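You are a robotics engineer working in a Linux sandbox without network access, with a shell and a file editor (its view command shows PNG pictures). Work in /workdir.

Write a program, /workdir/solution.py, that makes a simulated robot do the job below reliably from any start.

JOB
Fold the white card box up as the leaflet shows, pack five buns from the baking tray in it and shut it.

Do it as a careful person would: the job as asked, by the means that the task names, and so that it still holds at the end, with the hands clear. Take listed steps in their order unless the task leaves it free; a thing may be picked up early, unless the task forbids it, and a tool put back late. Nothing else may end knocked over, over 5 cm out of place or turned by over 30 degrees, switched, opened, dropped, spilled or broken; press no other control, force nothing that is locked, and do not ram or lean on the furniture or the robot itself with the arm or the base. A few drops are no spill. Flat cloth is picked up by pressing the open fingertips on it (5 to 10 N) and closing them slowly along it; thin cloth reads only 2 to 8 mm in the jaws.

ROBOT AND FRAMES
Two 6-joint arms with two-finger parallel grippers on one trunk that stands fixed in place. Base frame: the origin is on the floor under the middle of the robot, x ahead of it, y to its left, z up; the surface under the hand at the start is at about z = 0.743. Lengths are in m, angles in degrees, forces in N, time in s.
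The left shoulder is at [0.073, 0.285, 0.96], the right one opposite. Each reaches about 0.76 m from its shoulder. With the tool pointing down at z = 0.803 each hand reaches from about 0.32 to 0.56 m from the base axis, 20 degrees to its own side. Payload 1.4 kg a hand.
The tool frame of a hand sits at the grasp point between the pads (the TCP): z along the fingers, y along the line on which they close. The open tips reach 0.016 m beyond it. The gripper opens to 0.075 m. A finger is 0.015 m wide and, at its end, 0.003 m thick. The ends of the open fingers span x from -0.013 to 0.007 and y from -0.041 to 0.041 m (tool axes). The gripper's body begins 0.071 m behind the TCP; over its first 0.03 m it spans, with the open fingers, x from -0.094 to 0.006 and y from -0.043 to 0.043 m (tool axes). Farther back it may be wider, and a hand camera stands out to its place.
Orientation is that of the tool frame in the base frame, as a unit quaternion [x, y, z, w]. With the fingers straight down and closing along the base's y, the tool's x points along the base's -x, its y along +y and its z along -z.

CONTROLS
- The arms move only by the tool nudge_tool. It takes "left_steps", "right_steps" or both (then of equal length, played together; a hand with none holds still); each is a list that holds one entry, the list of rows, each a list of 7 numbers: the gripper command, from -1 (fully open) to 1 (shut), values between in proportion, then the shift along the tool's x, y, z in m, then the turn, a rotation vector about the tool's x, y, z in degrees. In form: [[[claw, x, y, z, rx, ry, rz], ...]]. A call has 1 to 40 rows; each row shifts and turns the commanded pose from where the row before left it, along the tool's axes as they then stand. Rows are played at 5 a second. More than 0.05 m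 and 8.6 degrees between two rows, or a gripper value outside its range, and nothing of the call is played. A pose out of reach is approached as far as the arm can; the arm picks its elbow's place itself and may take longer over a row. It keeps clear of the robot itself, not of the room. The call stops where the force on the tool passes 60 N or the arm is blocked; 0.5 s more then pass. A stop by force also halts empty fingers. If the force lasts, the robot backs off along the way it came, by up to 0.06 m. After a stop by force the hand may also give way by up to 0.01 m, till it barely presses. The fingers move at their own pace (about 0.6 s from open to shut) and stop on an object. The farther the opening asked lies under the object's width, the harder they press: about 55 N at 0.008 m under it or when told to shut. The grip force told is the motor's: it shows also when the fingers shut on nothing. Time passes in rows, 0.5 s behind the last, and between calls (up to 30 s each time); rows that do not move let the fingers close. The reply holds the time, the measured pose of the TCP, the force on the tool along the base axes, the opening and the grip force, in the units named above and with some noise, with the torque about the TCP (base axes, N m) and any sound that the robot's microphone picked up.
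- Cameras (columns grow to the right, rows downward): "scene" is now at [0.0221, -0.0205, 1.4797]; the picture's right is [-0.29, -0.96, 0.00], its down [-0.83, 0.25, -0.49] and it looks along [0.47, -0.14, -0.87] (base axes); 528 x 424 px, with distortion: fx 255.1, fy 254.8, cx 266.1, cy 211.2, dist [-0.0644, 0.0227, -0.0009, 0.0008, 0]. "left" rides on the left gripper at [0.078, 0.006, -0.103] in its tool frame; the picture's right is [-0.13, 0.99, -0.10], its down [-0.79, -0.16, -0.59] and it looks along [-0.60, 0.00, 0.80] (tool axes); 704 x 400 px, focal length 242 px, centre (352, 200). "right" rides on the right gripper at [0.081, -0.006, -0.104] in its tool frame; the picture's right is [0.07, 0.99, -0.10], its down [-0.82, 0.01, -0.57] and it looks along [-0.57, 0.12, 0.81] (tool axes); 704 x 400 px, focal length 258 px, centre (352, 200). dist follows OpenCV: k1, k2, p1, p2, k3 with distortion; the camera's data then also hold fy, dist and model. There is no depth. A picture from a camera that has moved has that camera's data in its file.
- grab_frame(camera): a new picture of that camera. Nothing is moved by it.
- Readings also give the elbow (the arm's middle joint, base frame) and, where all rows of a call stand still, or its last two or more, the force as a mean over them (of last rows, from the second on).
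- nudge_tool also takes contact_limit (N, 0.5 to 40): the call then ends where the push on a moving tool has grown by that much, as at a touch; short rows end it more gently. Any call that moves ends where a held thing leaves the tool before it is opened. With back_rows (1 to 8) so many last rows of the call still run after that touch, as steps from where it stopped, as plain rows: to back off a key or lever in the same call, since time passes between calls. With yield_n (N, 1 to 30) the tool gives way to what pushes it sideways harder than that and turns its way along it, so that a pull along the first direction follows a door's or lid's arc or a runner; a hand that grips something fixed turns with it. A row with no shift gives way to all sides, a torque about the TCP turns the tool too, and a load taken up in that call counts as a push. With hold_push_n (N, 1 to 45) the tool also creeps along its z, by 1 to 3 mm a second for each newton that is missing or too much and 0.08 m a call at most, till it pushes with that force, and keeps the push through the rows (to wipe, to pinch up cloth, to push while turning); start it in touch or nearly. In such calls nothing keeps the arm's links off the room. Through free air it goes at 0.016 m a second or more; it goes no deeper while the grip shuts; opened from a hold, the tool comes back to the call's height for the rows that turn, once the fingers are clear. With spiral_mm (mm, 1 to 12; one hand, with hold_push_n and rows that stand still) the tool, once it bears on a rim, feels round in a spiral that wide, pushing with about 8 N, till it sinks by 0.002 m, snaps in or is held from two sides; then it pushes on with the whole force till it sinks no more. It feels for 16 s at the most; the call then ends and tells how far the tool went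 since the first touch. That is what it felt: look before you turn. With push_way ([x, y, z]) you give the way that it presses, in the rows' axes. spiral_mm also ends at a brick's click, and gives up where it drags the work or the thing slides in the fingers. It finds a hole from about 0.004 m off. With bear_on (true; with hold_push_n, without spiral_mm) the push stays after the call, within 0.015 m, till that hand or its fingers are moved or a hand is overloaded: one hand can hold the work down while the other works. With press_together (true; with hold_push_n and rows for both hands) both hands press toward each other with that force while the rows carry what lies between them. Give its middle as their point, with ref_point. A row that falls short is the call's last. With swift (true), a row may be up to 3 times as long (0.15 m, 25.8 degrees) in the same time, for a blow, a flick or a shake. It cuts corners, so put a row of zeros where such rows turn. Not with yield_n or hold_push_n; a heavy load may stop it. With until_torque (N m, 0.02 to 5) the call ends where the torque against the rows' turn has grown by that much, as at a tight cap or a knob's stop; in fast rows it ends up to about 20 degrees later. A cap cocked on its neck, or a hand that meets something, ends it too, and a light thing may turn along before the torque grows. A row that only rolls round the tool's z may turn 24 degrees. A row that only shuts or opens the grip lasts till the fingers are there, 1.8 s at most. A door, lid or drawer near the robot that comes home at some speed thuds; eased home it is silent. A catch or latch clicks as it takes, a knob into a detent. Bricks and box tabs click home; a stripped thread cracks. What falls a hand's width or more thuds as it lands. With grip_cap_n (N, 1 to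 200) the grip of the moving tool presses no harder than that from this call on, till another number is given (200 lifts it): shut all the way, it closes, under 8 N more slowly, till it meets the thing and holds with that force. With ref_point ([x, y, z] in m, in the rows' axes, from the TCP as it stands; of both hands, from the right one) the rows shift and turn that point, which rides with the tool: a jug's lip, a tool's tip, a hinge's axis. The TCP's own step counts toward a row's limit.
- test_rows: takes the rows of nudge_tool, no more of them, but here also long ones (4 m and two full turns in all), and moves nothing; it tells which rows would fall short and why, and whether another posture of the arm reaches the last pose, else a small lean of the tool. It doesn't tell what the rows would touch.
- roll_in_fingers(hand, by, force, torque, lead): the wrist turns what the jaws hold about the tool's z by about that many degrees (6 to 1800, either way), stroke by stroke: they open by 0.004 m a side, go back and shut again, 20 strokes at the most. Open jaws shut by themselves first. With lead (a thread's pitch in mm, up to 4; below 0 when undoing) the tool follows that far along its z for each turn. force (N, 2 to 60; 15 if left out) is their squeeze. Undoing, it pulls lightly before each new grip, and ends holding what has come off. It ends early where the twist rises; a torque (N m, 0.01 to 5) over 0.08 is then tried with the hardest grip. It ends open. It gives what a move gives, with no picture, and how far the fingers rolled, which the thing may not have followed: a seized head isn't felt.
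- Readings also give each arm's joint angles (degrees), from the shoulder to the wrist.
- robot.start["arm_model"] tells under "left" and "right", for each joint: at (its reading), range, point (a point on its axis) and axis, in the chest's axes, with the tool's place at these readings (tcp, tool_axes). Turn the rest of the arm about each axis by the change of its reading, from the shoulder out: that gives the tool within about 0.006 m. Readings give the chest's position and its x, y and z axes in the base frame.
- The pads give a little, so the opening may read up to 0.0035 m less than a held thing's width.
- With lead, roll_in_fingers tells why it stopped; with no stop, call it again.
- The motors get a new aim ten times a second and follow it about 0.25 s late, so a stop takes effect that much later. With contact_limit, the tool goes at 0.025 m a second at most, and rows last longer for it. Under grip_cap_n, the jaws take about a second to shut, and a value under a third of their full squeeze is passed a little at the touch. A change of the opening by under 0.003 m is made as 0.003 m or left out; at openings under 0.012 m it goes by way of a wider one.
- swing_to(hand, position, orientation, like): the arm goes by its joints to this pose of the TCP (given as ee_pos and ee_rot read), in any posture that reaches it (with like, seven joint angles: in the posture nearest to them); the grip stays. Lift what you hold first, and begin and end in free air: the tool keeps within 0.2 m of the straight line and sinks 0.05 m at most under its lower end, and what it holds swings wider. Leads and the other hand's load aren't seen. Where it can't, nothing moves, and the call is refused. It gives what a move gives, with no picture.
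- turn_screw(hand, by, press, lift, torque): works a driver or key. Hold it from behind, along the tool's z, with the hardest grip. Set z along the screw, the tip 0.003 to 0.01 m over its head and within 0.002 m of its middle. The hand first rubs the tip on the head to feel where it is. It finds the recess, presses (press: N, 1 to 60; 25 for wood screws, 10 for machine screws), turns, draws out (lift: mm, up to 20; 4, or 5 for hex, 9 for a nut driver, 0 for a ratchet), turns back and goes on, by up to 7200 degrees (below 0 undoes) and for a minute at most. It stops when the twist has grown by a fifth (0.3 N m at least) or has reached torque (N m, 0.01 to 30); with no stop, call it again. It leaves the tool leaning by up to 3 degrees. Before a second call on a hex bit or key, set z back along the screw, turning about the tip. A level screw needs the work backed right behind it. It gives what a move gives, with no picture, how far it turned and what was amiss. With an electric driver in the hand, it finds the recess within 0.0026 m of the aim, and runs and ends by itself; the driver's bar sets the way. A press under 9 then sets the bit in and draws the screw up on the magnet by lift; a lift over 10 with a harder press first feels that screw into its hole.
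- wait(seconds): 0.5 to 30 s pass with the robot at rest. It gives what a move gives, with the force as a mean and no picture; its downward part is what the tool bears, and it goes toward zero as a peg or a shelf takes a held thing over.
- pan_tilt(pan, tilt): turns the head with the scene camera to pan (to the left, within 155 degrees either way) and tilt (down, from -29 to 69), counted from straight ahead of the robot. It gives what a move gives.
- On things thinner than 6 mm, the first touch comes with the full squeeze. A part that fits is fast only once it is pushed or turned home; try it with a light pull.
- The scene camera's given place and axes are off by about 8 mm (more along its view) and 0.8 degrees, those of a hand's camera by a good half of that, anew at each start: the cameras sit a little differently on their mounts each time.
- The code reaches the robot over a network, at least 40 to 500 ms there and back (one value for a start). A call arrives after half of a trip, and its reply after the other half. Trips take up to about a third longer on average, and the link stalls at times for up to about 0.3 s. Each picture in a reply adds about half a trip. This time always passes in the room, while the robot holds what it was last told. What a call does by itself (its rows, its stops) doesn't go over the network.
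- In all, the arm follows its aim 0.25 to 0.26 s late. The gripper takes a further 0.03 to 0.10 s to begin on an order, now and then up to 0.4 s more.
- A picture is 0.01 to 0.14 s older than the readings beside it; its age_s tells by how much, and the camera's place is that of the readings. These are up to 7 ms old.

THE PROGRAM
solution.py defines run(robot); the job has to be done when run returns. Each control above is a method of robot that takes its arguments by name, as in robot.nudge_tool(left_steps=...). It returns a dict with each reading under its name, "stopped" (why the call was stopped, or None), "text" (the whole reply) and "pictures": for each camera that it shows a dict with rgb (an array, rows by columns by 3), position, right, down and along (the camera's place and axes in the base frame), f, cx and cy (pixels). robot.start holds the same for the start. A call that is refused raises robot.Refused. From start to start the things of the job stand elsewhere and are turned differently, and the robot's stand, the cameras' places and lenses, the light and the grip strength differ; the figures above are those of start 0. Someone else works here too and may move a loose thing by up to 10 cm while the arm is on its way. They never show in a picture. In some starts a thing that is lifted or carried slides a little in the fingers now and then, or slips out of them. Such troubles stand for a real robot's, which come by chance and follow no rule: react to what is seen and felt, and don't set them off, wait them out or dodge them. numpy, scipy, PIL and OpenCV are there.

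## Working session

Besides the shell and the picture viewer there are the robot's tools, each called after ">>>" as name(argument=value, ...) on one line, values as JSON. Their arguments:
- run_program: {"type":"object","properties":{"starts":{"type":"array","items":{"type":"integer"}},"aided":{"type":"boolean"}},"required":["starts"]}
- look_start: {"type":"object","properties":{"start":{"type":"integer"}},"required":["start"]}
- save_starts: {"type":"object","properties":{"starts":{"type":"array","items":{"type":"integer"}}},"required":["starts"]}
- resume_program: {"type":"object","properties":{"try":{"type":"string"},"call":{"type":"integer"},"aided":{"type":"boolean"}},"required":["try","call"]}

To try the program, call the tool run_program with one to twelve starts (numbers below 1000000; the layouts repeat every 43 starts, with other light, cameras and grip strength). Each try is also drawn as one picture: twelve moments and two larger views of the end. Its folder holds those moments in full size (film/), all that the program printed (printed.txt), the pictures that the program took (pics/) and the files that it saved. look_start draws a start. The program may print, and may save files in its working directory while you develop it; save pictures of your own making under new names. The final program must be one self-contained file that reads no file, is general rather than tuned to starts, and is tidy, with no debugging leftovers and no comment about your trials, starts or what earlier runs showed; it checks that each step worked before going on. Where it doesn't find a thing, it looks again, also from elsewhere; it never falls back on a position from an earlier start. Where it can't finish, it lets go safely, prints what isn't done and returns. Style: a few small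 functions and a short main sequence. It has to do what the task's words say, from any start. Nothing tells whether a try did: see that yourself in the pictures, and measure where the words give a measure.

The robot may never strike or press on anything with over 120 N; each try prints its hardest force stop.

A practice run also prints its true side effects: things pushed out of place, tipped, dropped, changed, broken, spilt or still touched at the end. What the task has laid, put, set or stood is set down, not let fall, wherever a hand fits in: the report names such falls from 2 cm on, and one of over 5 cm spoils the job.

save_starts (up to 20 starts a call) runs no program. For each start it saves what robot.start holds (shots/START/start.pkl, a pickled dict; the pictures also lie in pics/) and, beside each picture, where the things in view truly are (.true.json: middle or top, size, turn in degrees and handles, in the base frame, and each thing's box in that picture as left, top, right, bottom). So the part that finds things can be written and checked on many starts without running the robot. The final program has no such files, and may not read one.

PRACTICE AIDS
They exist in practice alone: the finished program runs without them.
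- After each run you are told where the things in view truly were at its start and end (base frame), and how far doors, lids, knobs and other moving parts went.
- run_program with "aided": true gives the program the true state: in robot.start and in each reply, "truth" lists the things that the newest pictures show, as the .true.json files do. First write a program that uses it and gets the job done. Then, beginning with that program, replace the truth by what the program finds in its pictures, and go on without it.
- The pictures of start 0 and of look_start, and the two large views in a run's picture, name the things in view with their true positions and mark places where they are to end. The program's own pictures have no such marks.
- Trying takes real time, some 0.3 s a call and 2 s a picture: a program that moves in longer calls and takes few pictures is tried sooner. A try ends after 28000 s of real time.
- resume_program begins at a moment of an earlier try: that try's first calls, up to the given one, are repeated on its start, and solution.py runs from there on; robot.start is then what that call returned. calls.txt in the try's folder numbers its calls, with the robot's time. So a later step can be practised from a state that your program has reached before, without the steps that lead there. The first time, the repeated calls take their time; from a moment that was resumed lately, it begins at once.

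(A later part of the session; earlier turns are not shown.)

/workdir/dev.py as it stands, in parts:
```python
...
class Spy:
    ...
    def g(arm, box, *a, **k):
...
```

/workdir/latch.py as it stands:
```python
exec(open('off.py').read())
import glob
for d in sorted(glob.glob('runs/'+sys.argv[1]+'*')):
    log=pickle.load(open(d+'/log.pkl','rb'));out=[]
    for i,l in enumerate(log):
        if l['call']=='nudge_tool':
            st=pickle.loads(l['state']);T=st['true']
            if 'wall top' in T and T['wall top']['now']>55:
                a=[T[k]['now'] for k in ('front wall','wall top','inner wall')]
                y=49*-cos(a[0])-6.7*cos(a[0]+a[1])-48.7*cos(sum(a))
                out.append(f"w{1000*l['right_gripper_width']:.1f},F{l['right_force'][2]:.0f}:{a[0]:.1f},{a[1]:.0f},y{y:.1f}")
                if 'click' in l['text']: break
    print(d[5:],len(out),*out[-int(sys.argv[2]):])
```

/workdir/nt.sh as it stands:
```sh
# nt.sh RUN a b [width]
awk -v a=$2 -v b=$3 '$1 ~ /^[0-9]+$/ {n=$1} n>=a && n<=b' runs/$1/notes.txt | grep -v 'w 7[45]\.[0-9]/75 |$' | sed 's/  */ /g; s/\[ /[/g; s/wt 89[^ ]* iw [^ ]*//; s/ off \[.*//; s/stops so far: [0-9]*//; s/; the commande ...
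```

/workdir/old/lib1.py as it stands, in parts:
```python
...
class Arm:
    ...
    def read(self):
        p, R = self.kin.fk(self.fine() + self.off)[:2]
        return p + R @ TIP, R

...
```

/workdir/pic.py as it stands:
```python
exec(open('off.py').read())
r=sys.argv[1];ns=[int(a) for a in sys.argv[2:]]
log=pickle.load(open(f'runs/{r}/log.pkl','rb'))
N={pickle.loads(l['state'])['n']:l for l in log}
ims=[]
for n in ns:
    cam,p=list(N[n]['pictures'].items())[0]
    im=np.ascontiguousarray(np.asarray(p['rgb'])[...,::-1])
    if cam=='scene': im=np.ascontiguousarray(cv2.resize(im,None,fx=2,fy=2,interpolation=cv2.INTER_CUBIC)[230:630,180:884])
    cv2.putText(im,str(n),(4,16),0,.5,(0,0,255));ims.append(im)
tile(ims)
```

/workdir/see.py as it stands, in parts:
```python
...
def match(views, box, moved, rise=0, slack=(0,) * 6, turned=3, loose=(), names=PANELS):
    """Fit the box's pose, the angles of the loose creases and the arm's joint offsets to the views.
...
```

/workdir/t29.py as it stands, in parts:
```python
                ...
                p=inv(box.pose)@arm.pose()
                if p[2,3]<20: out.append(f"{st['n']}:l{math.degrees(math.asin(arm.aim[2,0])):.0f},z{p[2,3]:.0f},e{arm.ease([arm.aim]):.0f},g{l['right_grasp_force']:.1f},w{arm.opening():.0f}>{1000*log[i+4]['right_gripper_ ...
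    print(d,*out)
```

```bash
cd /workdir && cat > lk.py <<'E'
import sys,re,glob
# compact view of the lock sweeps
for d in sorted(glob.glob(f'runs/{sys.argv[1]}*')):
    if sys.argv[2:] and d.split('start')[1] not in sys.argv[2:]: continue
    on=False;ang={};cur=None
    for l in open(d+'/notes.txt'):
        if l.startswith('## 5'): on=True
        if l.startswith('## 6'): on=False
        if '|' in l:
            for k,v in re.findall(r' ([A-Za-z]{2,3})(-?\d+)',l.split('|')[1]): ang[k]=int(v)
        if not on: continue
        if 'approach' in l[:14]:
            cur=[];head=(d[9:],re.search(r'err \[(.*?)\]',l)[1].split()[1:3],[ang.get(k,0) for k in('Ls','Rs','fw','wt','iw')])
        elif cur is not None and re.match(r'\d+ \d+s r ',l):
            e=[int(v) for v in re.search(r'err \[(.*?)\]',l)[1].split()]
            cur.append(f"{ang.get('fw',0)},{ang.get('wt',0)},{ang.get('iw',0)}({e[1]},{e[2]})")
            if 'click' in l or len(cur)==69:
                print(*head,len(cur),'\n   ',*cur[4:27]);cur=None
E
python3 lk.py 092
```

```text
start0 ['11.2', '2.'] [84, 81, 43, 3, 85] 69 
    59,3,85(-5,-5) 71,3,85(-4,-3) 78,3,85(-5,-4) 90,3,85(-4,-3) 90,3,85(-4,-2) 91,3,85(2,2) 91,3,85(3,3) 91,3,85(4,4) 91,2,94(3,6) 91,2,96(3,10) 91,3,97(3,10) 91,3,99(2,12) 91,3,100(3,14) 91,4,105(1,14) 90,11,119(2,2) 90,14,121(3,5) 90,24,122(-1,11) 90,32,126(-2,9) 90,44,125(-2,13) 90,49,122(-2,13) 90,50,122(-7,2) 90,54,120(-7,0) 90,57,119(-7,0)
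start10 ['2.2', '-1.2'] [84, 85, 26, 7, 82] 69 
    46,7,82(-9,-6) 56,7,82(-8,-3) 69,7,82(-6,-4) 91,7,82(0,-1) 91,7,82(0,0) 88,7,82(3,0) 89,7,82(5,3) 88,7,83(5,4) 90,8,93(6,7) 90,9,101(5,9) 91,10,103(5,9) 91,11,105(4,10) 91,12,107(3,11) 91,14,109(2,13) 91,16,111(4,12) 90,13,116(5,16) 90,17,120(3,24) 90,19,122(3,22) 90,19,127(5,25) 90,20,127(5,25) 90,20,127(0,16) 90,20,127(0,15) 90,20,127(0,15)
start10 ['1.9', '-1.2'] [84, 86, 51, 28, 83] 69 
    56,28,83(-5,-4) 62,27,82(-4,-3) 72,27,81(-3,-2) 87,27,81(-1,0) 87,27,81(-1,0) 85,26,81(3,2) 86,26,81(5,4) 80,26,81(1,4) 86,27,83(4,4) 86,29,89(5,5) 87,31,97(4,2) 88,32,102(4,1) 89,33,105(2,2) 89,34,107(3,3) 89,35,108(2,5) 89,36,110(5,8) 89,41,112(4,13) 91,47,125(5,17) 91,54,124(3,15) 91,56,123(2,15) 91,57,122(-2,6) 91,58,121(-3,5) 91,58,121(-3,5)
start12 ['0.3', '-3.4'] [85, 84, 27, 3, 88] 40 
    47,3,88(-8,-7) 58,3,88(-7,-5) 58,3,88(-11,-10) 84,3,88(-4,-4) 89,3,88(-2,-3) 90,3,88(5,7) 91,3,88(7,11) 90,3,88(9,11) 90,3,91(9,7) 90,3,99(10,7) 90,3,100(9,9) 88,5,111(6,6) 90,6,122(5,1) 90,8,122(5,3) 90,9,122(5,3) 90,12,124(6,8) 90,20,126(7,20) 90,36,124(8,19) 91,47,124(6,15) 90,49,122(6,15) 90,50,122(1,6) 90,54,120(0,5) 90,56,119(0,5)
start14 ['4.9', '-2.'] [83, 82, 21, 4, 83] 69 
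    44,4,83(-9,-10) 58,4,83(-7,-4) 78,4,83(-5,-2) 91,4,83(-4,-2) 91,4,83(-3,-1) 91,4,83(4,0) 90,4,83(5,0) 90,2,91(6,5) 91,3,98(7,11) 91,5,103(6,12) 91,5,104(6,14) 91,6,106(5,15) 91,9,108(5,15) 91,12,109(4,16) 91,15,111(5,15) 90,11,117(7,18) 90,13,121(5,25) 91,16,129(5,24) 90,18,130(7,28) 90,19,129(7,28) 90,20,129(3,18) 90,20,129(2,16) 90,20,129(2,16)
start14 ['0.2', '-2.'] [83, 82, 52, 25, 83] 34 
    58,25,83(-4,-2) 63,24,82(-5,-3) 75,24,80(-2,-2) 88,24,80(-1,-1) 89,24,80(-1,-1) 84,24,80(2,0) 84,24,80(2,1) 80,24,80(0,3) 84,23,91(2,7) 85,26,92(4,8) 88,30,104(5,0) 89,30,108(4,-1) 89,31,108(4,2) 89,33,110(2,5) 89,35,112(1,5) 89,39,115(2,4) 90,44,112(4,10) 90,53,117(3,9) 91,58,121(4,12) 91,58,121(4,12) 90,58,121(-1,2) 90,59,121(-2,0) 90,59,121(-2,0)
start2 ['2.6', '0.3'] [84, 81, 28, 3, 86] 64 
    52,3,86(-5,-4) 58,3,86(-8,-5) 57,3,86(-11,-12) 87,3,86(-5,-6) 90,3,86(-3,-5) 91,3,86(2,2) 91,3,86(4,4) 91,3,86(5,6) 91,2,92(6,10) 91,2,94(7,13) 91,2,95(6,15) 91,2,99(6,15) 91,3,103(5,15) 90,8,111(4,11) 91,11,113(4,10) 90,11,118(4,14) 90,18,120(2,19) 90,22,125(2,19) 90,27,127(3,22) 90,29,126(3,22) 90,29,126(-1,12) 90,29,126(-1,10) 90,29,126(-1,10)
start20 ['-2.1', '3.4'] [87, 82, 24, 4, 77] 46 
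    47,4,77(-7,-7) 58,4,77(-7,-4) 75,4,77(-4,-2) 90,4,77(-2,-1) 91,4,77(-1,-1) 90,4,77(4,0) 90,4,77(5,3) 90,4,77(6,8) 90,5,89(7,9) 90,6,98(7,10) 90,6,99(6,11) 91,8,102(5,11) 91,10,106(4,12) 91,12,110(4,12) 91,14,114(5,9) 90,15,119(5,12) 90,22,121(4,17) 90,27,126(3,16) 90,36,126(5,19) 90,39,124(5,19) 90,40,124(0,11) 90,40,123(-1,9) 90,42,123(-1,9)
start27 ['1.8', '0.9'] [85, 84, 24, 2, 86] 63 
    49,2,86(-7,-5) 58,2,86(-7,-2) 63,2,86(-10,-6) 90,2,86(-2,-2) 90,2,86(-1,-1) 90,2,86(4,2) 90,2,86(5,4) 89,2,86(5,7) 90,2,93(6,9) 90,2,101(5,9) 90,4,111(5,6) 90,4,112(4,7) 90,5,113(4,9) 90,7,114(4,11) 90,9,116(4,11) 90,9,119(5,14) 90,15,121(3,21) 90,20,126(2,19) 90,23,128(4,23) 90,23,127(4,22) 90,23,127(0,12) 90,24,127(-1,11) 90,23,127(-1,11)
start28 ['9.8', '-0.9'] [86, 82, 21, 3, 88] 46 
    42,3,88(-10,-8) 56,3,88(-6,-5) 56,3,88(-11,-12) 82,3,88(-6,-5) 90,3,88(-2,-3) 90,3,88(4,2) 91,3,88(5,4) 91,3,88(7,7) 91,2,101(7,9) 91,3,106(6,10) 90,3,108(6,12) 90,5,110(5,12) 90,7,113(5,12) 90,8,115(5,13) 90,10,117(5,12) 90,12,120(5,15) 90,20,122(3,22) 90,25,127(2,20) 90,35,126(4,23) 90,38,124(3,23) 90,39,124(-1,14) 90,40,124(-2,13) 90,40,124(-2,13)
start35 ['7.8', '2.3'] [84, 85, 22, 10, 82] 69 
    44,10,82(-10,-7) 56,10,82(-9,-3) 78,10,82(-3,0) 91,10,82(-2,1) 91,10,82(-2,0) 91,10,82(3,0) 90,10,82(4,1) 91,10,84(5,2) 91,12,98(4,3) 91,12,99(5,7) 91,12,99(5,10) 91,13,101(4,10) 91,15,104(4,11) 91,16,106(4,11) 90,17,110(4,12) 90,16,115(4,16) 90,20,118(1,21) 90,22,121(1,21) 90,23,127(3,24) 90,24,126(3,24) 90,25,126(-1,15) 90,25,126(-2,13) 90,25,126(-2,13)
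start35 ['2.2', '2.3'] [86, 86, 53, 37, 80] 40 
    57,37,79(-5,-3) 60,36,78(-6,-5) 72,36,77(-4,-3) 89,35,76(0,-1) 89,35,76(0,-1) 82,35,76(0,-1) 85,35,76(3,1) 85,35,76(3,3) 84,38,80(3,1) 86,38,84(4,3) 86,38,86(3,5) 87,42,91(4,2) 88,42,94(5,4) 88,42,98(4,3) 88,43,100(3,5) 88,44,101(7,10) 89,48,106(3,11) 89,56,110(3,10) 90,61,118(3,13) 90,61,118(3,13) 90,61,118(-2,4) 90,61,118(-2,3) 90,61,118(-2,3)
start37 ['2.', '2.3'] [85, 85, 22, 2, 79] 57 
    46,2,79(-9,-7) 60,2,79(-7,-3) 73,2,79(-7,-4) 90,2,79(-3,-2) 90,2,79(-3,-2) 90,2,79(3,-1) 90,2,79(5,3) 90,2,80(6,8) 90,4,93(6,8) 90,4,99(7,9) 90,4,99(6,11) 90,6,112(5,6) 90,6,113(5,9) 90,7,114(4,11) 90,10,115(4,11) 90,10,118(5,15) 90,15,121(2,21) 90,19,128(1,19) 90,23,128(3,22) 90,25,127(3,22) 90,26,127(-2,14) 90,25,127(-2,12) 90,25,127(-2,12)
start8 ['-0.5', '7.5'] [84, 83, 24, 3, 81] 58 
    51,3,81(-6,-4) 59,3,81(-6,-4) 65,3,81(-7,-7) 88,3,81(-1,-3) 90,3,81(0,-1) 90,3,81(8,10) 90,3,81(7,10) 88,3,81(6,9) 90,2,93(7,6) 90,3,102(6,6) 90,4,108(5,5) 90,5,112(5,5) 90,6,112(4,7) 90,7,114(5,9) 90,9,115(4,9) 90,10,118(6,12) 90,16,122(4,18) 90,22,126(3,16) 90,28,127(5,20) 90,30,125(5,20) 90,30,125(1,10) 90,30,125(0,7) 90,30,125(0,7)
start9 ['8.2', '0.7'] [86, 84, 22, 2, 86] 69 
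    46,2,86(-8,-7) 58,2,86(-7,-3) 72,2,86(-5,-3) 90,2,86(-2,-1) 90,2,86(-2,-1) 90,2,86(3,0) 90,2,86(4,1) 90,2,86(5,4) 90,4,99(6,6) 90,4,107(5,6) 90,4,108(5,9) 90,6,111(4,8) 90,7,113(4,9) 90,9,115(4,11) 90,10,116(4,11) 90,11,120(5,13) 90,17,122(2,19) 90,20,127(2,18) 90,27,127(4,21) 90,30,126(4,21) 90,31,125(-1,12) 90,31,125(-2,11) 90,31,125(-2,11)
start9 ['10.6', '0.7'] [87, 87, 53, 37, 81] 46 
    58,37,80(-5,-3) 60,36,80(-7,-6) 74,36,79(-5,-4) 90,36,79(-4,-2) 90,36,79(-3,-2) 90,36,79(2,-1) 88,36,79(2,0) 86,36,79(2,0) 86,39,87(2,-1) 89,40,89(4,1) 89,40,89(4,4) 89,40,90(3,6) 89,40,90(3,9) 89,42,96(2,6) 89,43,101(2,5) 90,44,106(3,8) 89,65,96(-1,11) 89,60,109(2,17) 90,61,118(2,14) 90,61,119(2,14) 90,61,119(-3,5) 90,61,118(-4,4) 90,62,118(-4,4)
```

```bash
cd /workdir && cat > lk2.py <<'E'
import sys,re,glob
for d in sys.argv[1:]:
    on=False;ang={};cur=None
    for l in open('runs/'+d+'/notes.txt'):
        if l.startswith('## 5'): on=True
        if l.startswith('## 6'): on=False
        if '|' in l:
            for k,v in re.findall(r' ([A-Za-z]{2,3})(-?\d+)',l.split('|')[1]): ang[k]=int(v)
        if 'approach' in l[:14]: cur=[]
        elif cur is not None and re.match(r'\d+ \d+s r ',l):
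            e=[int(v) for v in re.search(r'err \[(.*?)\]',l)[1].split()]
            p=[int(v) for v in re.search(r' r \[(.*?)\]',l)[1].split()]
            F=re.search(r'F\[(.*?)\] g(\d+)',l);w=re.search(r' w ([\d.]+)/(\d+)',l)
            cur.append(f"[w{float(w[1]):.0f}/{w[2]} F{F[1].split()[2] if F else 0} g{F[2] if F else 0} z{p[2]}]{ang.get('wt',0)},{ang.get('iw',0)}")
            if 'click' in l or len(cur)==69:
                print(d,len(cur),'\n   ',*cur[18:48]);cur=None;break
E
python3 lk2.py 092_start10 092_start0 092_start27 088_start0 088_start37
```

```text
092_start10 69 
    [w31/32 F10 g0 z37]16,111 [w29/28 F13 g10 z36]13,116 [w24/22 F22 g18 z36]17,120 [w21/15 F27 g26 z34]19,122 [w17/0 F18 g26 z37]19,127 [w18/0 F18 g6 z37]20,127 [w18/0 F31 g6 z28]20,127 [w18/0 F37 g6 z27]20,127 [w18/0 F36 g6 z27]20,127 [w16/13 F28 g24 z28]23,128 [w15/0 F18 g26 z37]24,128 [w16/0 F18 g6 z37]24,128 [w16/0 F31 g7 z28]25,127 [w16/0 F37 g7 z27]25,127 [w16/0 F37 g6 z27]25,127 [w15/13 F28 g16 z28]26,128 [w14/0 F18 g27 z37]27,129 [w14/0 F16 g7 z37]28,128 [w14/0 F31 g7 z28]28,128 [w14/0 F37 g7 z27]28,128 [w14/0 F36 g5 z27]29,128 [w14/13 F29 g11 z28]29,128 [w13/0 F17 g27 z37]30,129 [w13/0 F16 g7 z37]31,128 [w14/0 F31 g7 z28]32,128 [w14/0 F36 g8 z27]31,128 [w14/0 F37 g5 z27]31,128 [w14/13 F29 g6 z28]32,128 [w12/0 F17 g26 z37]33,129 [w13/0 F18 g8 z37]33,128
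092_start0 69 
    [w33/32 F12 g6 z27]11,119 [w30/28 F13 g11 z25]14,121 [w23/22 F25 g12 z23]24,122 [w17/15 F26 g12 z21]32,126 [w12/0 F17 g23 z25]44,125 [w12/0 F15 g8 z25]49,122 [w12/0 F29 g6 z14]50,122 [w11/0 F39 g3 z12]54,120 [w11/0 F38 g2 z12]57,119 [w13/13 F28 g4 z19]61,108 [w9/0 F17 g30 z24]62,118 [w9/0 F18 g30 z24]62,118 [w9/0 F30 g30 z14]61,118 [w9/0 F40 g29 z12]62,118 [w9/0 F38 g29 z12]62,118 [w13/13 F28 g1 z18]72,101 [w9/0 F16 g27 z23]69,111 [w9/0 F17 g27 z23]69,111 [w9/0 F30 g27 z14]69,111 [w9/0 F38 g27 z11]70,110 [w9/0 F38 g27 z11]70,110 [w13/13 F28 g1 z18]70,109 [w9/0 F16 g36 z24]69,111 [w9/0 F17 g36 z24]69,111 [w9/0 F30 g36 z14]69,111 [w9/0 F39 g36 z11]69,111 [w9/0 F39 g36 z11]69,111 [w13/13 F28 g0 z19]70,109 [w9/0 F15 g28 z24]69,111 [w9/0 F16 g28 z23]69,111
092_start27 63 
    [w31/32 F8 g1 z36]9,116 [w29/28 F12 g12 z34]9,119 [w23/22 F23 g13 z33]15,121 [w18/15 F26 g23 z31]20,126 [w15/0 F17 g26 z35]23,128 [w16/0 F16 g7 z34]23,127 [w16/0 F31 g7 z24]23,127 [w16/0 F36 g7 z23]24,127 [w16/0 F37 g5 z23]23,127 [w15/13 F28 g20 z26]25,128 [w13/0 F16 g26 z34]32,127 [w13/0 F17 g7 z34]33,126 [w14/0 F30 g6 z25]33,126 [w14/0 F35 g7 z23]34,126 [w14/0 F36 g5 z23]34,125 [w14/13 F28 g6 z28]34,125 [w11/0 F17 g28 z33]41,126 [w12/0 F17 g6 z33]41,124 [w12/0 F30 g6 z23]42,124 [w12/0 F35 g6 z21]44,123 [w12/0 F35 g5 z21]44,123 [w13/13 F28 g5 z21]46,120 [w10/0 F17 g26 z28]51,124 [w9/0 F16 g28 z28]56,122 [w8/0 F29 g27 z18]58,121 [w8/0 F35 g28 z17]59,121 [w8/0 F34 g27 z17]59,120 [w13/13 F28 g2 z19]64,108 [w9/0 F17 g35 z27]65,115 [w9/0 F18 g34 z27]65,115
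088_start0 69 
    [w31/28 F29 g16 z36]4,94 [w26/22 F24 g12 z44]3,101 [w16/15 F26 g6 z39]6,118 [w14/0 F18 g26 z42]8,122 [w11/13 F26 g56 z40]10,125 [w11/0 F18 g29 z42]11,128 [w16/13 F28 g22 z29]13,127 [w15/10 F38 g26 z23]16,129 [w14/0 F41 g27 z23]20,129 [w13/0 F17 g26 z36]22,129 [w17/13 F28 g23 z25]23,126 [w14/10 F39 g22 z19]30,126 [w11/0 F40 g27 z19]40,125 [w10/0 F16 g27 z30]48,124 [w15/13 F27 g11 z25]46,114 [w11/10 F39 g8 z16]51,121 [w9/0 F39 g36 z16]56,122 [w9/0 F16 g34 z28]57,121 [w12/13 F27 g3 z22]58,115 [w10/10 F39 g4 z12]69,109 [w9/0 F38 g28 z12]70,110 [w9/0 F17 g28 z24]70,110 [w13/13 F27 g2 z19]74,98 [w12/10 F40 g15 z11]73,99 [w12/0 F41 g29 z11]72,100 [w9/0 F16 g31 z23]69,110 [w13/13 F28 g2 z18]73,99 [w12/10 F39 g14 z10]73,99 [w12/0 F40 g29 z10]72,101 [w10/0 F16 g31 z22]69,109
088_start37 29 
    [w29/28 F22 g16 z-2]28,124 [w23/22 F22 g9 z1]37,124 [w14/15 F27 g1 z11]70,104 [w9/0 F17 g27 z15]70,110 [w13/13 F24 g0 z14]70,109 [w9/0 F17 g27 z17]72,108 [w13/13 F28 g0 z16]70,108 [w11/10 F38 g3 z9]70,108 [w9/0 F37 g35 z9]73,107 [w9/0 F17 g35 z19]73,107 [w13/13 F28 g0 z16]82,98
```

```bash
cd /workdir && sed -i 's/,F{l\[.right_force.\]\[2\]:.0f}/,F{l["right_force"][2]:.0f},g{l["right_grasp_force"]:.0f}/' latch.py && python3 - <<'E'
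s=open('/workdir/latch.py').read().replace('l["right_force"]',"l['right_force']").replace('l["right_grasp_force"]',"l['right_grasp_force']");open('/workdir/latch.py','w').write(s)
E
python3 latch.py 092 7; python3 latch.py 092_start0 28; python3 latch.py 090 8;  python3 latch.py 084 4
```

```text
092_start0 44 w12.9,F28,g0:89.8,70,y7.6 w8.9,F16,g30:90.1,71,y6.2 w8.9,F17,g29:90.1,71,y6.2 w8.9,F29,g29:89.9,71,y6.3 w8.9,F38,g29:89.9,72,y6.3 w8.9,F38,g29:89.9,72,y6.2 w13.2,F27,g1:89.9,85,y6.3
092_start10 47 w12.6,F29,g0:89.8,70,y7.7 w8.8,F18,g29:90.3,69,y6.2 w8.6,F18,g29:90.3,69,y6.3 w8.6,F31,g29:90.2,70,y6.2 w8.6,F38,g29:90.1,70,y6.3 w8.6,F38,g29:90.1,70,y6.2 w12.6,F28,g0:90.4,80,y7.1
092_start12 14 w12.6,F27,g0:89.8,70,y7.8 w9.0,F15,g29:89.9,70,y6.2 w9.0,F18,g29:90.0,70,y6.2 w9.0,F30,g28:89.9,70,y6.3 w9.0,F36,g28:89.9,70,y6.2 w9.0,F36,g29:89.9,71,y6.2 w12.8,F27,g0:89.6,87,y6.3
092_start14 12 w12.6,F28,g0:89.8,70,y7.8 w8.7,F18,g26:89.9,71,y6.2 w8.7,F17,g26:89.9,71,y6.2 w8.7,F31,g26:89.9,71,y6.3 w8.7,F38,g26:89.9,71,y6.2 w8.7,F38,g26:89.9,71,y6.3 w12.9,F28,g1:90.2,88,y6.5
092_start2 25 w12.9,F28,g0:89.8,70,y7.6 w9.0,F17,g32:90.4,71,y6.3 w9.0,F18,g32:90.3,71,y6.3 w9.0,F28,g33:90.1,71,y6.3 w9.0,F38,g32:90.0,71,y6.3 w9.0,F38,g33:90.0,72,y6.2 w12.9,F28,g0:90.1,84,y6.2
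092_start20 16 w12.8,F28,g1:89.8,70,y7.7 w8.8,F16,g30:90.1,71,y6.3 w8.8,F17,g29:90.0,71,y6.3 w8.8,F30,g29:89.9,71,y6.3 w8.8,F37,g29:89.9,72,y6.3 w8.8,F37,g30:89.9,72,y6.3 w12.8,F28,g0:90.1,83,y6.2
092_start27 22 w9.0,F34,g27:90.1,68,y6.2 w13.2,F29,g1:89.7,72,y13.1 w8.8,F16,g28:90.4,70,y6.2 w9.5,F17,g6:90.0,70,y6.2 w9.5,F30,g6:90.0,71,y6.3 w9.7,F35,g6:90.0,76,y6.2 w9.9,F35,g5:90.1,80,y6.2
092_start28 16 w13.1,F29,g0:89.8,70,y7.7 w9.0,F17,g32:89.9,71,y6.2 w9.0,F16,g32:89.9,71,y6.2 w9.0,F30,g32:90.0,72,y6.3 w9.0,F35,g32:90.0,72,y6.2 w9.0,F35,g32:90.0,72,y6.3 w13.1,F27,g0:89.6,84,y6.2
092_start35 32 w13.0,F28,g0:89.8,70,y8.2 w9.3,F17,g28:89.9,69,y7.5 w9.0,F16,g24:90.0,70,y6.3 w8.7,F31,g24:90.0,70,y6.3 w8.7,F39,g25:90.0,70,y6.2 w8.7,F37,g25:90.0,70,y6.2 w12.8,F29,g0:90.3,80,y7.1
092_start37 13 w8.6,F37,g31:90.5,60,y6.3 w13.0,F27,g1:89.2,73,y12.9 w9.1,F15,g28:90.1,69,y6.3 w9.6,F16,g7:90.0,69,y6.3 w9.6,F30,g6:90.0,70,y6.2 w9.6,F36,g8:89.8,73,y6.2 w10.1,F36,g5:89.6,81,y6.2
092_start8 23 w12.8,F28,g0:89.8,70,y7.6 w8.8,F14,g34:90.0,71,y6.2 w8.8,F15,g34:90.0,71,y6.2 w8.8,F29,g34:90.1,71,y6.3 w8.8,F37,g34:89.9,71,y6.2 w8.8,F35,g34:89.9,71,y6.2 w12.8,F25,g0:89.6,89,y6.2
092_start9 58 w13.0,F30,g0:89.8,70,y7.7 w8.6,F18,g35:89.9,71,y6.2 w8.6,F19,g34:89.9,71,y6.2 w8.6,F33,g35:89.9,71,y6.2 w8.6,F41,g34:89.9,72,y6.3 w8.6,F40,g35:89.9,72,y6.2 w12.5,F29,g0:89.7,88,y6.2
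092_start0 44 w8.9,F30,g36:90.0,69,y6.2 w8.9,F39,g36:90.0,69,y6.2 w8.9,F39,g36:90.0,69,y6.3 w12.9,F28,g0:89.8,70,y7.7 w9.2,F15,g28:90.0,69,y6.3 w9.2,F16,g28:90.0,69,y6.3 w9.2,F30,g28:90.0,70,y6.2 w9.2,F39,g28:90.0,70,y6.3 w9.2,F39,g28:90.0,70,y6.2 w13.2,F28,g0:89.8,70,y7.6 w9.2,F16,g28:90.0,69,y6.3 w9.2,F16,g29:90.0,69,y6.3 w9.2,F30,g28:90.1,70,y6.2 w9.2,F39,g28:90.0,70,y6.2 w9.2,F38,g28:90.0,70,y6.3 w13.2,F28,g1:89.8,70,y7.7 w8.9,F16,g37:90.1,69,y6.2 w8.9,F18,g37:90.1,69,y6.2 w8.9,F31,g37:90.0,69,y6.2 w8.9,F40,g37:90.0,69,y6.3 w8.9,F39,g37:90.0,69,y6.2 w12.9,F28,g0:89.8,70,y7.6 w8.9,F16,g30:90.1,71,y6.2 w8.9,F17,g29:90.1,71,y6.2 w8.9,F29,g29:89.9,71,y6.3 w8.9,F38,g29:89.9,72,y6.3 w8.9,F38,g29:89.9,72,y6.2 w13.2,F27,g1:89.9,85,y6.3
090_start35 6 w8.7,F20,g28:90.2,70,y6.2 w9.0,F22,g13:90.0,70,y6.2 w9.3,F20,g7:90.0,70,y6.3 w9.3,F25,g7:90.0,73,y6.2 w9.6,F31,g6:90.1,78,y6.3 w9.6,F36,g7:90.1,81,y6.3
084_start0 64 w10.2,F2,g3:89.8,69,y8.0 w8.6,F41,g37:89.9,72,y6.2 w8.6,F19,g37:89.9,73,y6.2 w12.5,F29,g0:90.0,84,y6.3
084_start12 96 w10.1,F39,g4:90.3,69,y7.7 w9.2,F40,g30:90.5,69,y7.5 w8.8,F19,g28:90.0,73,y6.2 w12.8,F28,g0:89.9,82,y6.3
084_start2 12 w8.7,F19,g34:90.4,71,y6.3 w12.9,F26,g1:89.9,70,y7.6 w8.7,F19,g33:90.5,72,y6.3 w12.9,F28,g0:90.5,81,y7.1
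084_start28 108 w9.6,F4,g43:89.8,70,y7.5 w9.0,F38,g30:89.8,74,y6.3 w9.0,F20,g30:89.8,75,y6.3 w13.1,F30,g0:90.5,85,y6.9
084_start33 73 w10.8,F44,g4:89.8,70,y8.0 w9.0,F43,g30:90.4,71,y6.3 w9.0,F20,g29:90.4,72,y6.3 w12.9,F30,g0:89.7,85,y6.2
084_start37 24 w10.1,F39,g4:89.9,70,y7.7 w8.9,F39,g26:90.4,72,y6.2 w8.9,F19,g26:90.2,72,y6.2 w12.7,F29,g0:90.2,83,y6.6
084_start7 7 w9.0,F20,g29:90.5,73,y6.3 w12.9,F27,g0:89.8,75,y7.4 w9.0,F20,g30:90.5,78,y6.3 w13.1,F30,g0:89.6,82,y6.2
```

```bash
cd /workdir && ./nt.sh 092_start0 1279 1420 210 | grep -v -E '^[0-9]+ [0-9]+s [lr] .* w 7[45]' | sed 's/ true.*//' ; cat runs/092_start0/printed.txt | tail -3; ls runs/092_start0
```

```text
 buns [-52 -495] [25 -542] [31 -468]
 buns [25 -541] [-52 -495] [31 -468]
 free_side 0.46
1287 1666s r [-49 -495 4] err [-2 0 2 0 0 0] w 40.3/0 |
1289 1669s r [-47 -496 70] err [-47 -501 -3 0 0 170] w 31.7/0 | stopped in row 9 (right hand): the held thing left the tool
1291 1678s r [0 6 75] err [0 1 2 0 0 0] w 0.0/0 |
 approach 0.80 pose err [8.9 10.1 2. 1.7]  fl 51/43
1294 1680s r [0 4 72] err [0 -1 -1 0 0 0] w 0.0/0 |
 buns [39 -553] [-39 -503] [46 -478] [94 -361] [166 -405]
 buns [-50 -494] [31 -471] [23 -543]
 buns [24 -541] [-50 -494] [31 -469]
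 free_side 0.79
1305 1704s r [-41 -498 -1] err [1 -2 -3 0 0 0] w 39.9/0 |
1307 1713s r [41 -65 85] err [41 -70 12 -4 3 -24] w 39.9/0 F[6 5 0] g5 |
1309 1716s r [2 1 72] err [2 -4 -1 0 -1 0] w 39.9/0 |
 approach 0.63 pose err [8. 5.9 2. 1.7]  fl 51/43
1312 1718s r [0 5 72] err [0 0 -1 0 0 0] w 39.9/0 |
1314 1721s r [0 7 5] err [0 2 2 0 0 0] w 39.9/0 |
1316 1724s r [-1 -4 28] err [-1 1 -3 0 0 0] w 54.8/55 |
 buns [-4 2] [43 -554] [95 -360] [48 -478] [168 -405]
 buns [-10 1]
 buns [-9 -1]
 free_side -0.14
1327 1747s l [-12 -3 1] err [-2 -1 -1 0 0 0] w 41.3/0 | wt83
1329 1752s l [36 54 41] err [-1 -1 0 0 0 0] w 41.3/0 |
1332 1755s l [35 56 38] err [-2 1 -3 0 0 0] w 41.3/0 |
 approach 0.69 pose err [-2.7 -1.4 2. 1.3]  fl 51/43
1335 1757s l [37 54 41] err [0 -1 0 0 0 0] w 41.3/0 |
1337 1760s l [38 54 5] err [1 -1 2 0 0 0] w 41.3/0 |
1339 1762s l [39 56 35] err [2 -1 2 0 0 0] w 55.1/55 |
 buns [36 46] [43 -553] [95 -360] [48 -477] [167 -404]
 buns [67 -436] [77 -365] [27 -548]
 buns [71 -437] [150 -409] [82 -366]
 free_side -0.28
1350 1787s r [72 -438 0] err [-1 1 -2 0 0 0] w 36.6/0 |
1352 1793s r [-2 8 74] err [-2 3 -2 0 0 0] w 36.6/0 F[-5 -6 -1] g5 |
 approach 0.58 pose err [9.6 11. 2. 1.6]  fl 51/43
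1355 1795s r [0 4 76] err [0 -1 0 0 0 0] w 36.6/0 |
1357 1798s r [-1 4 7] err [-1 -1 1 0 0 0] w 36.6/0 |
1359 1801s r [2 -12 31] err [2 -3 -1 0 0 0] w 54.5/55 |
 buns [34 45] [-2 8] [93 -361] [40 -554] [165 -406]
 buns [28 44] [-8 7]
 buns [32 46] [-6 8]
 free_side -0.78
1370 1826s l [-3 2 1] err [1 2 -1 0 0 0] w 40.3/0 | 391 131 744 -11
1372 1832s l [-36 56 40] err [1 1 -1 0 0 0] w 40.3/0 |
 approach 0.73 pose err [0.5 -0.5 2. 1.2]  fl 51/43
1375 1834s l [-37 56 40] err [0 1 -1 0 0 0] w 40.3/0 |
1377 1836s l [-38 55 3] err [-1 0 0 0 0 0] w 40.3/0 |
1379 1839s l [-36 58 33] err [1 1 0 0 0 0] w 55.1/55 |
 buns [36 49] [-40 52] [40 -553] [93 -360] [165 -404]
 buns [138 -413] [23 -549] [74 -369]
 buns [136 -411] [72 -367] [21 -548] [72 -748] [-35 -762]
 free_side 1.0
1390 1862s r [25 -539 1] err [-1 0 -1 0 0 0] w 37.6/0 |
1392 1866s r [61 -503 80] err [61 -508 6 -3 4 -109] w 21.1/0 | stopped in row 11 (right hand): the held thing left the tool
1394 1871s r [-2 6 76] err [-2 1 2 0 0 0] w 0.3/0 |
 approach 0.70 pose err [9.6 9.9 2. 1.6]  fl 51/43
1397 1873s r [0 4 74] err [0 -1 0 0 0 0] w 0.3/0 |
 buns [36 48] [-40 52] [30 -538] [93 -362] [167 -407]
 buns [74 -369] [16 -535] [138 -414] [12 -760]
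 buns [15 -533] [73 -367] [139 -409]
 free_side 0.13
1408 1896s r [23 -533 7] err [7 -1 5 0 -1 0] w 34.0/0 |
1410 1898s r [7 -526 31] err [0 0 1 0 0 0] w 54.8/55 |
 buns [36 46] [-40 52] [45 -540] [96 -363] [170 -406]
 buns [30 -539] [78 -373] [143 -414]
 buns [30 -537] [77 -371] [143 -412] [12 -759]
 free_side -0.07
calls.txt
film
film.png
log.pkl
notes.txt
pics
printed.txt
solution.py
table.pkl
```

```bash
cd /workdir && ./nt.sh 092_start0 1420 1475 210 | grep -v -E '^[0-9]+ [0-9]+s [lr] .* w 7[45]' | sed 's/ true.*//' | grep -v approach | head -30; python3 - <<'E'
import pickle,numpy as np
log=pickle.load(open('runs/092_start0/log.pkl','rb'))
print([t for t in log[1286]['truth'] if t['name'] in('bun','baking tray')][:1])
for n in 1285,1287,1289,1291,1303,1305,1388,1390,1392,1406,1408,1410,1419,1421,1423:
    print(n,*[(t['name'][:3],*np.round(np.multiply(1000,t['centre'])).astype(int).tolist(),round(t['yaw']),t['tilt']) for t in log[n-1].get('truth',[]) if t['name'] in('bun','baking tray') and t['centre'][1]<-.3 and t['centre'][0]<.4])
E
python3 pic.py 092_start0 1285 1388 1406 1419
```

```text
1421 1918s r [29 -539 0] err [0 -1 -2 -1 0 0] w 40.3/0 |
1423 1924s r [-3 6 73] err [-3 1 -3 0 0 0] w 39.9/0 |
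1426 1927s r [-3 6 73] err [-3 1 -3 0 0 0] w 39.9/0 |
1428 1931s r [-1 5 4] err [-1 0 -2 0 0 0] w 39.9/0 |
1430 1933s r [1 -12 28] err [1 -2 -4 0 0 0] w 55.1/55 |
 buns [-5 3] [34 46] [-40 52] [96 -363] [172 -406]
 buns [86 -365] [154 -407]
 buns [86 -365] [154 -405]
 free_side -1.0
1441 1958s r [88 -375 0] err [-2 -1 -2 0 0 0] w 40.9/0 |
1443 1963s r [34 -44 74] err [-3 1 1 0 0 0] w 40.9/0 F[-5 -6 0] g2 |
1446 1966s r [38 -47 72] err [1 -2 -1 0 0 0] w 40.9/0 |
1448 1970s r [39 -45 6] err [2 0 3 0 0 0] w 40.9/0 |
1450 1972s r [37 -56 26] err [0 -1 -5 0 0 0] w 54.8/55 F[5 6 -2] g0 |
 buns [35 45] [-5 1] [33 -36] [-39 52] [170 -409]
 buns [156 -409]
 buns [156 -409]
 free_side -0.06
1461 1997s r [155 -411 0] err [-1 -2 -2 0 0 0] w 40.9/0 |
1463 2004s r [-38 -44 71] err [-1 1 -2 0 0 0] w 40.9/0 |
1466 2006s r [-37 -47 73] err [0 -2 0 0 0 0] w 40.9/0 |
1468 2009s r [-37 -47 5] err [0 -2 2 0 0 0] w 40.9/0 |
1470 2012s r [-37 -59 31] err [0 -4 0 0 0 0] w 54.8/55 |
 buns [34 46] [34 -35] [-40 -43] [-40 52] [-5 3]
## 9 pack_the_buns call 1473 box 391 131 744 -11 Ls90 Rs?89 LF?90 RF?90 LB88 RB87 fw?89 wt?83 iw?96 bw32 Lw95 Rw92 fl43
[{'name': 'bun', 'centre': [0.418, -0.237, 0.759], 'size': [0.048, 0.05, 0.025], 'yaw': -158.0, 'tilt': 0, 'foot_top_z': [0.747, 0.772]}]
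1285 ('bun', 327, -416, 759, 102, 0) ('bun', 349, -343, 759, -112, 0) ('bun', 258, -351, 759, -38, 0) ('bak', 371, -322, 748, 125, 0)
1287 ('bun', 327, -416, 759, 102, 0) ('bun', 349, -343, 759, -112, 0) ('bun', 258, -352, 759, -38, 0) ('bak', 371, -322, 748, 125, 0)
1289 ('bun', 259, -351, 759, -42, 0) ('bun', 327, -416, 759, 102, 0) ('bun', 349, -343, 759, -112, 0) ('bak', 371, -322, 748, 125, 0)
1291 ('bun', 259, -351, 759, -42, 0) ('bun', 327, -416, 759, 102, 0) ('bun', 349, -343, 759, -112, 0)
1303 ('bun', 259, -351, 759, -42, 0) ('bun', 327, -416, 759, 102, 0) ('bun', 349, -343, 759, -112, 0) ('bak', 371, -322, 748, 125, 0)
1305 ('bun', 266, -354, 759, -42, 0) ('bun', 327, -416, 759, 102, 0) ('bun', 349, -343, 759, -112, 0) ('bak', 371, -322, 748, 125, 0)
1388 ('bun', 327, -416, 759, 102, 0) ('bak', 371, -322, 748, 125, 0)
1390 ('bun', 337, -414, 759, 103, 0) ('bak', 373, -326, 748, 126, 0)
1392 ('bun', 323, -400, 759, 104, 0) ('bak', 373, -326, 748, 126, 0)
1406 ('bun', 323, -400, 759, 104, 0) ('bak', 373, -326, 748, 126, 0)
1408 ('bun', 335, -405, 759, 101, 0) ('bak', 378, -329, 748, 128, 0)
1410 ('bun', 335, -405, 759, 101, 0) ('bak', 378, -329, 748, 128, 0)
1419 ('bun', 335, -405, 759, 101, 0) ('bak', 378, -329, 748, 128, 0)
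1421 ('bun', 333, -407, 759, 101, 0) ('bak', 378, -329, 748, 128, 0)
1423
```

View /workdir/v/a.png

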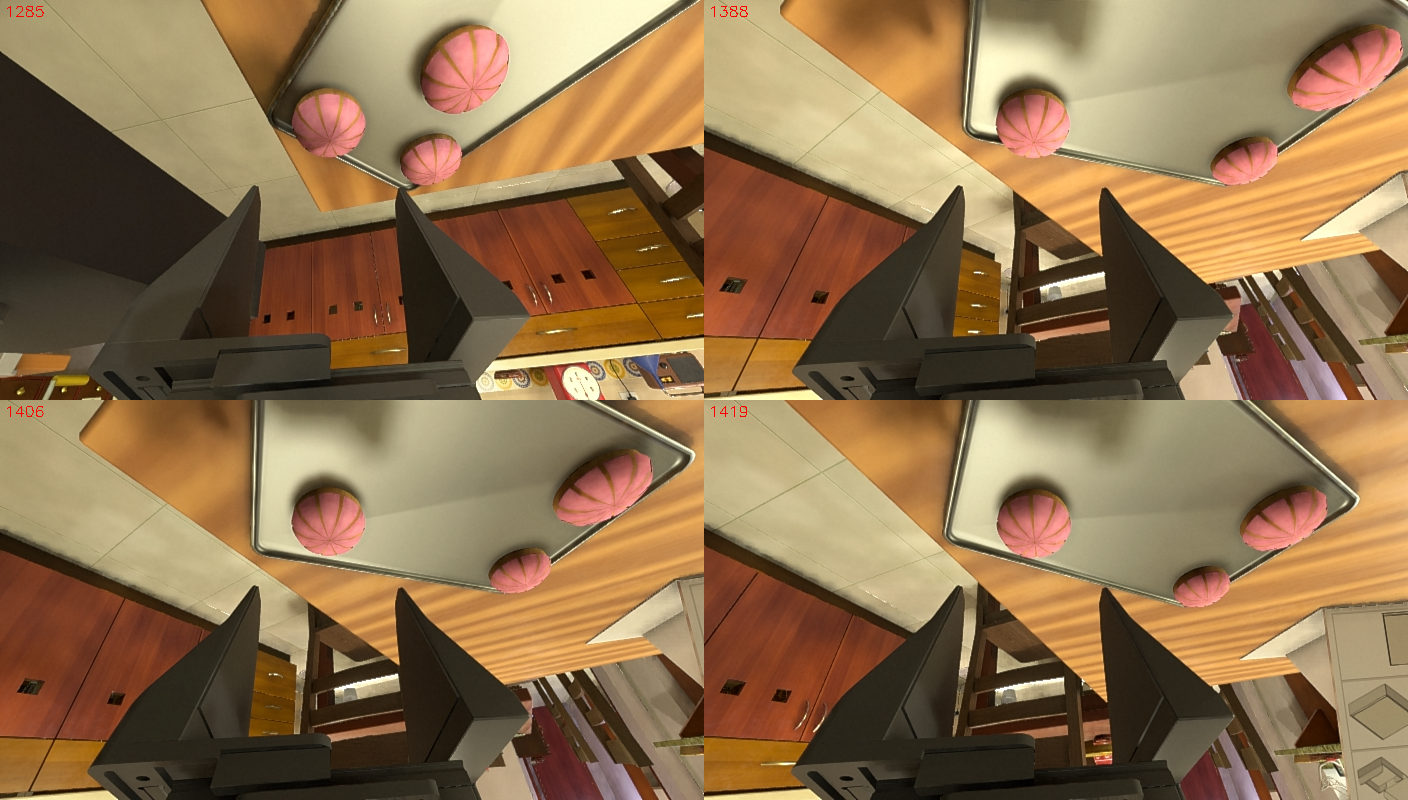

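```bash
cd /workdir && python3 pic.py 092_start0 1310 1353 1373 1444; cat > gr.py <<'E'
import sys,re,glob
for p in sys.argv[1:]:
  for d in sorted(glob.glob(f'runs/{p}*')):
    L=open(d+'/notes.txt').read().split('\n');out=[]
    for i,l in enumerate(L):
        if 'free_side' in l and 'err' in L[i+1]:
            e=[int(v) for v in re.search(r'err \[(.*?)\]',L[i+1])[1].split()];w=float(re.search(r' w ([\d.]+)',L[i+1])[1])
            out.append(f"{L[i+1].split()[2]}{w:.0f}({e[0]},{e[1]},{e[2]})"+'SLIP'*any('held thing' in x for x in L[i+1:i+7]))
    if out: print(d[5:],*out)
E
python3 gr.py 084 088 092
```

```text
088_start0 r40(2,-2,0) l41(-2,1,-1) r41(-2,-1,0) l41(3,2,-1) r39(1,1,0) r42(2,0,-1) r40(1,-1,0)
088_start18 r46(0,-1,-1) l43(-2,-2,0) r43(0,0,0) l46(2,1,1) r46(0,2,0) r45(1,2,0) r43(0,4,1)
088_start28 r46(2,0,-1) l45(1,1,1) r0(10,8,18) r51(-2,-2,0) l48(1,1,1) r48(1,-1,2) r45(-1,1,-1) r47(0,2,1) l42(1,0,1) l49(-1,-1,1) l47(3,1,2) l47(3,1,1)
088_start35 r43(3,0,-1) l44(-1,0,1) r44(1,-1,1) l44(-1,0,1) r44(2,1,-2) r44(2,0,1) r44(4,1,6)
092_start0 r40(-2,0,2)SLIP r40(1,-2,-3) l41(-2,-1,-1) r37(-1,1,-2) l40(1,2,-1) r38(-1,0,-1)SLIP r34(7,-1,5) r40(0,-1,-2) r41(-2,-1,-2) r41(-1,-2,-2)
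092_start10 r49(1,0,0) l47(-2,-1,0) r47(-1,-1,0) l48(2,2,0) r47(1,0,1) r48(1,-1,-2) r47(2,-2,-1)
092_start12 r50(1,3,-1) l46(1,0,-1) r47(0,0,-2) l50(2,1,-1) r50(-1,-1,0) r46(1,1,0) r47(2,1,3)
092_start2 r47(1,-1,-2) l44(-1,-1,-1) r46(-1,0,-1) l43(0,1,1) r45(0,-1,-1) r46(-3,1,1) r44(1,-1,0)
092_start20 r44(1,-4,-2) l45(0,-1,0) r44(-1,0,1) l44(1,3,0) r44(-2,2,-1) r0(-3,1,-1) r44(2,0,2) r44(0,1,1)
092_start27 r44(0,3,-1) l45(2,-1,0) r44(0,-1,-1) l44(3,2,-1) r44(2,-3,0) l0(-8,-21,46) l0(7,0,24) l0(3,-7,23) l45(4,0,0) r44(3,0,0) l44(3,1,9) l38(2,3,0) l46(3,1,-1) r44(4,0,1)
092_start35 r44(0,-2,0) l42(0,0,0) r43(1,-1,-2) l42(0,2,0) r44(1,3,1) r44(4,-1,1) r44(4,-2,1)
092_start8 r43(-1,1,-1) l41(-3,-1,-2) r42(5,-1,-1) l41(1,4,0) r40(-1,0,0) r43(-1,1,-2) r44(5,-3,-2)
```

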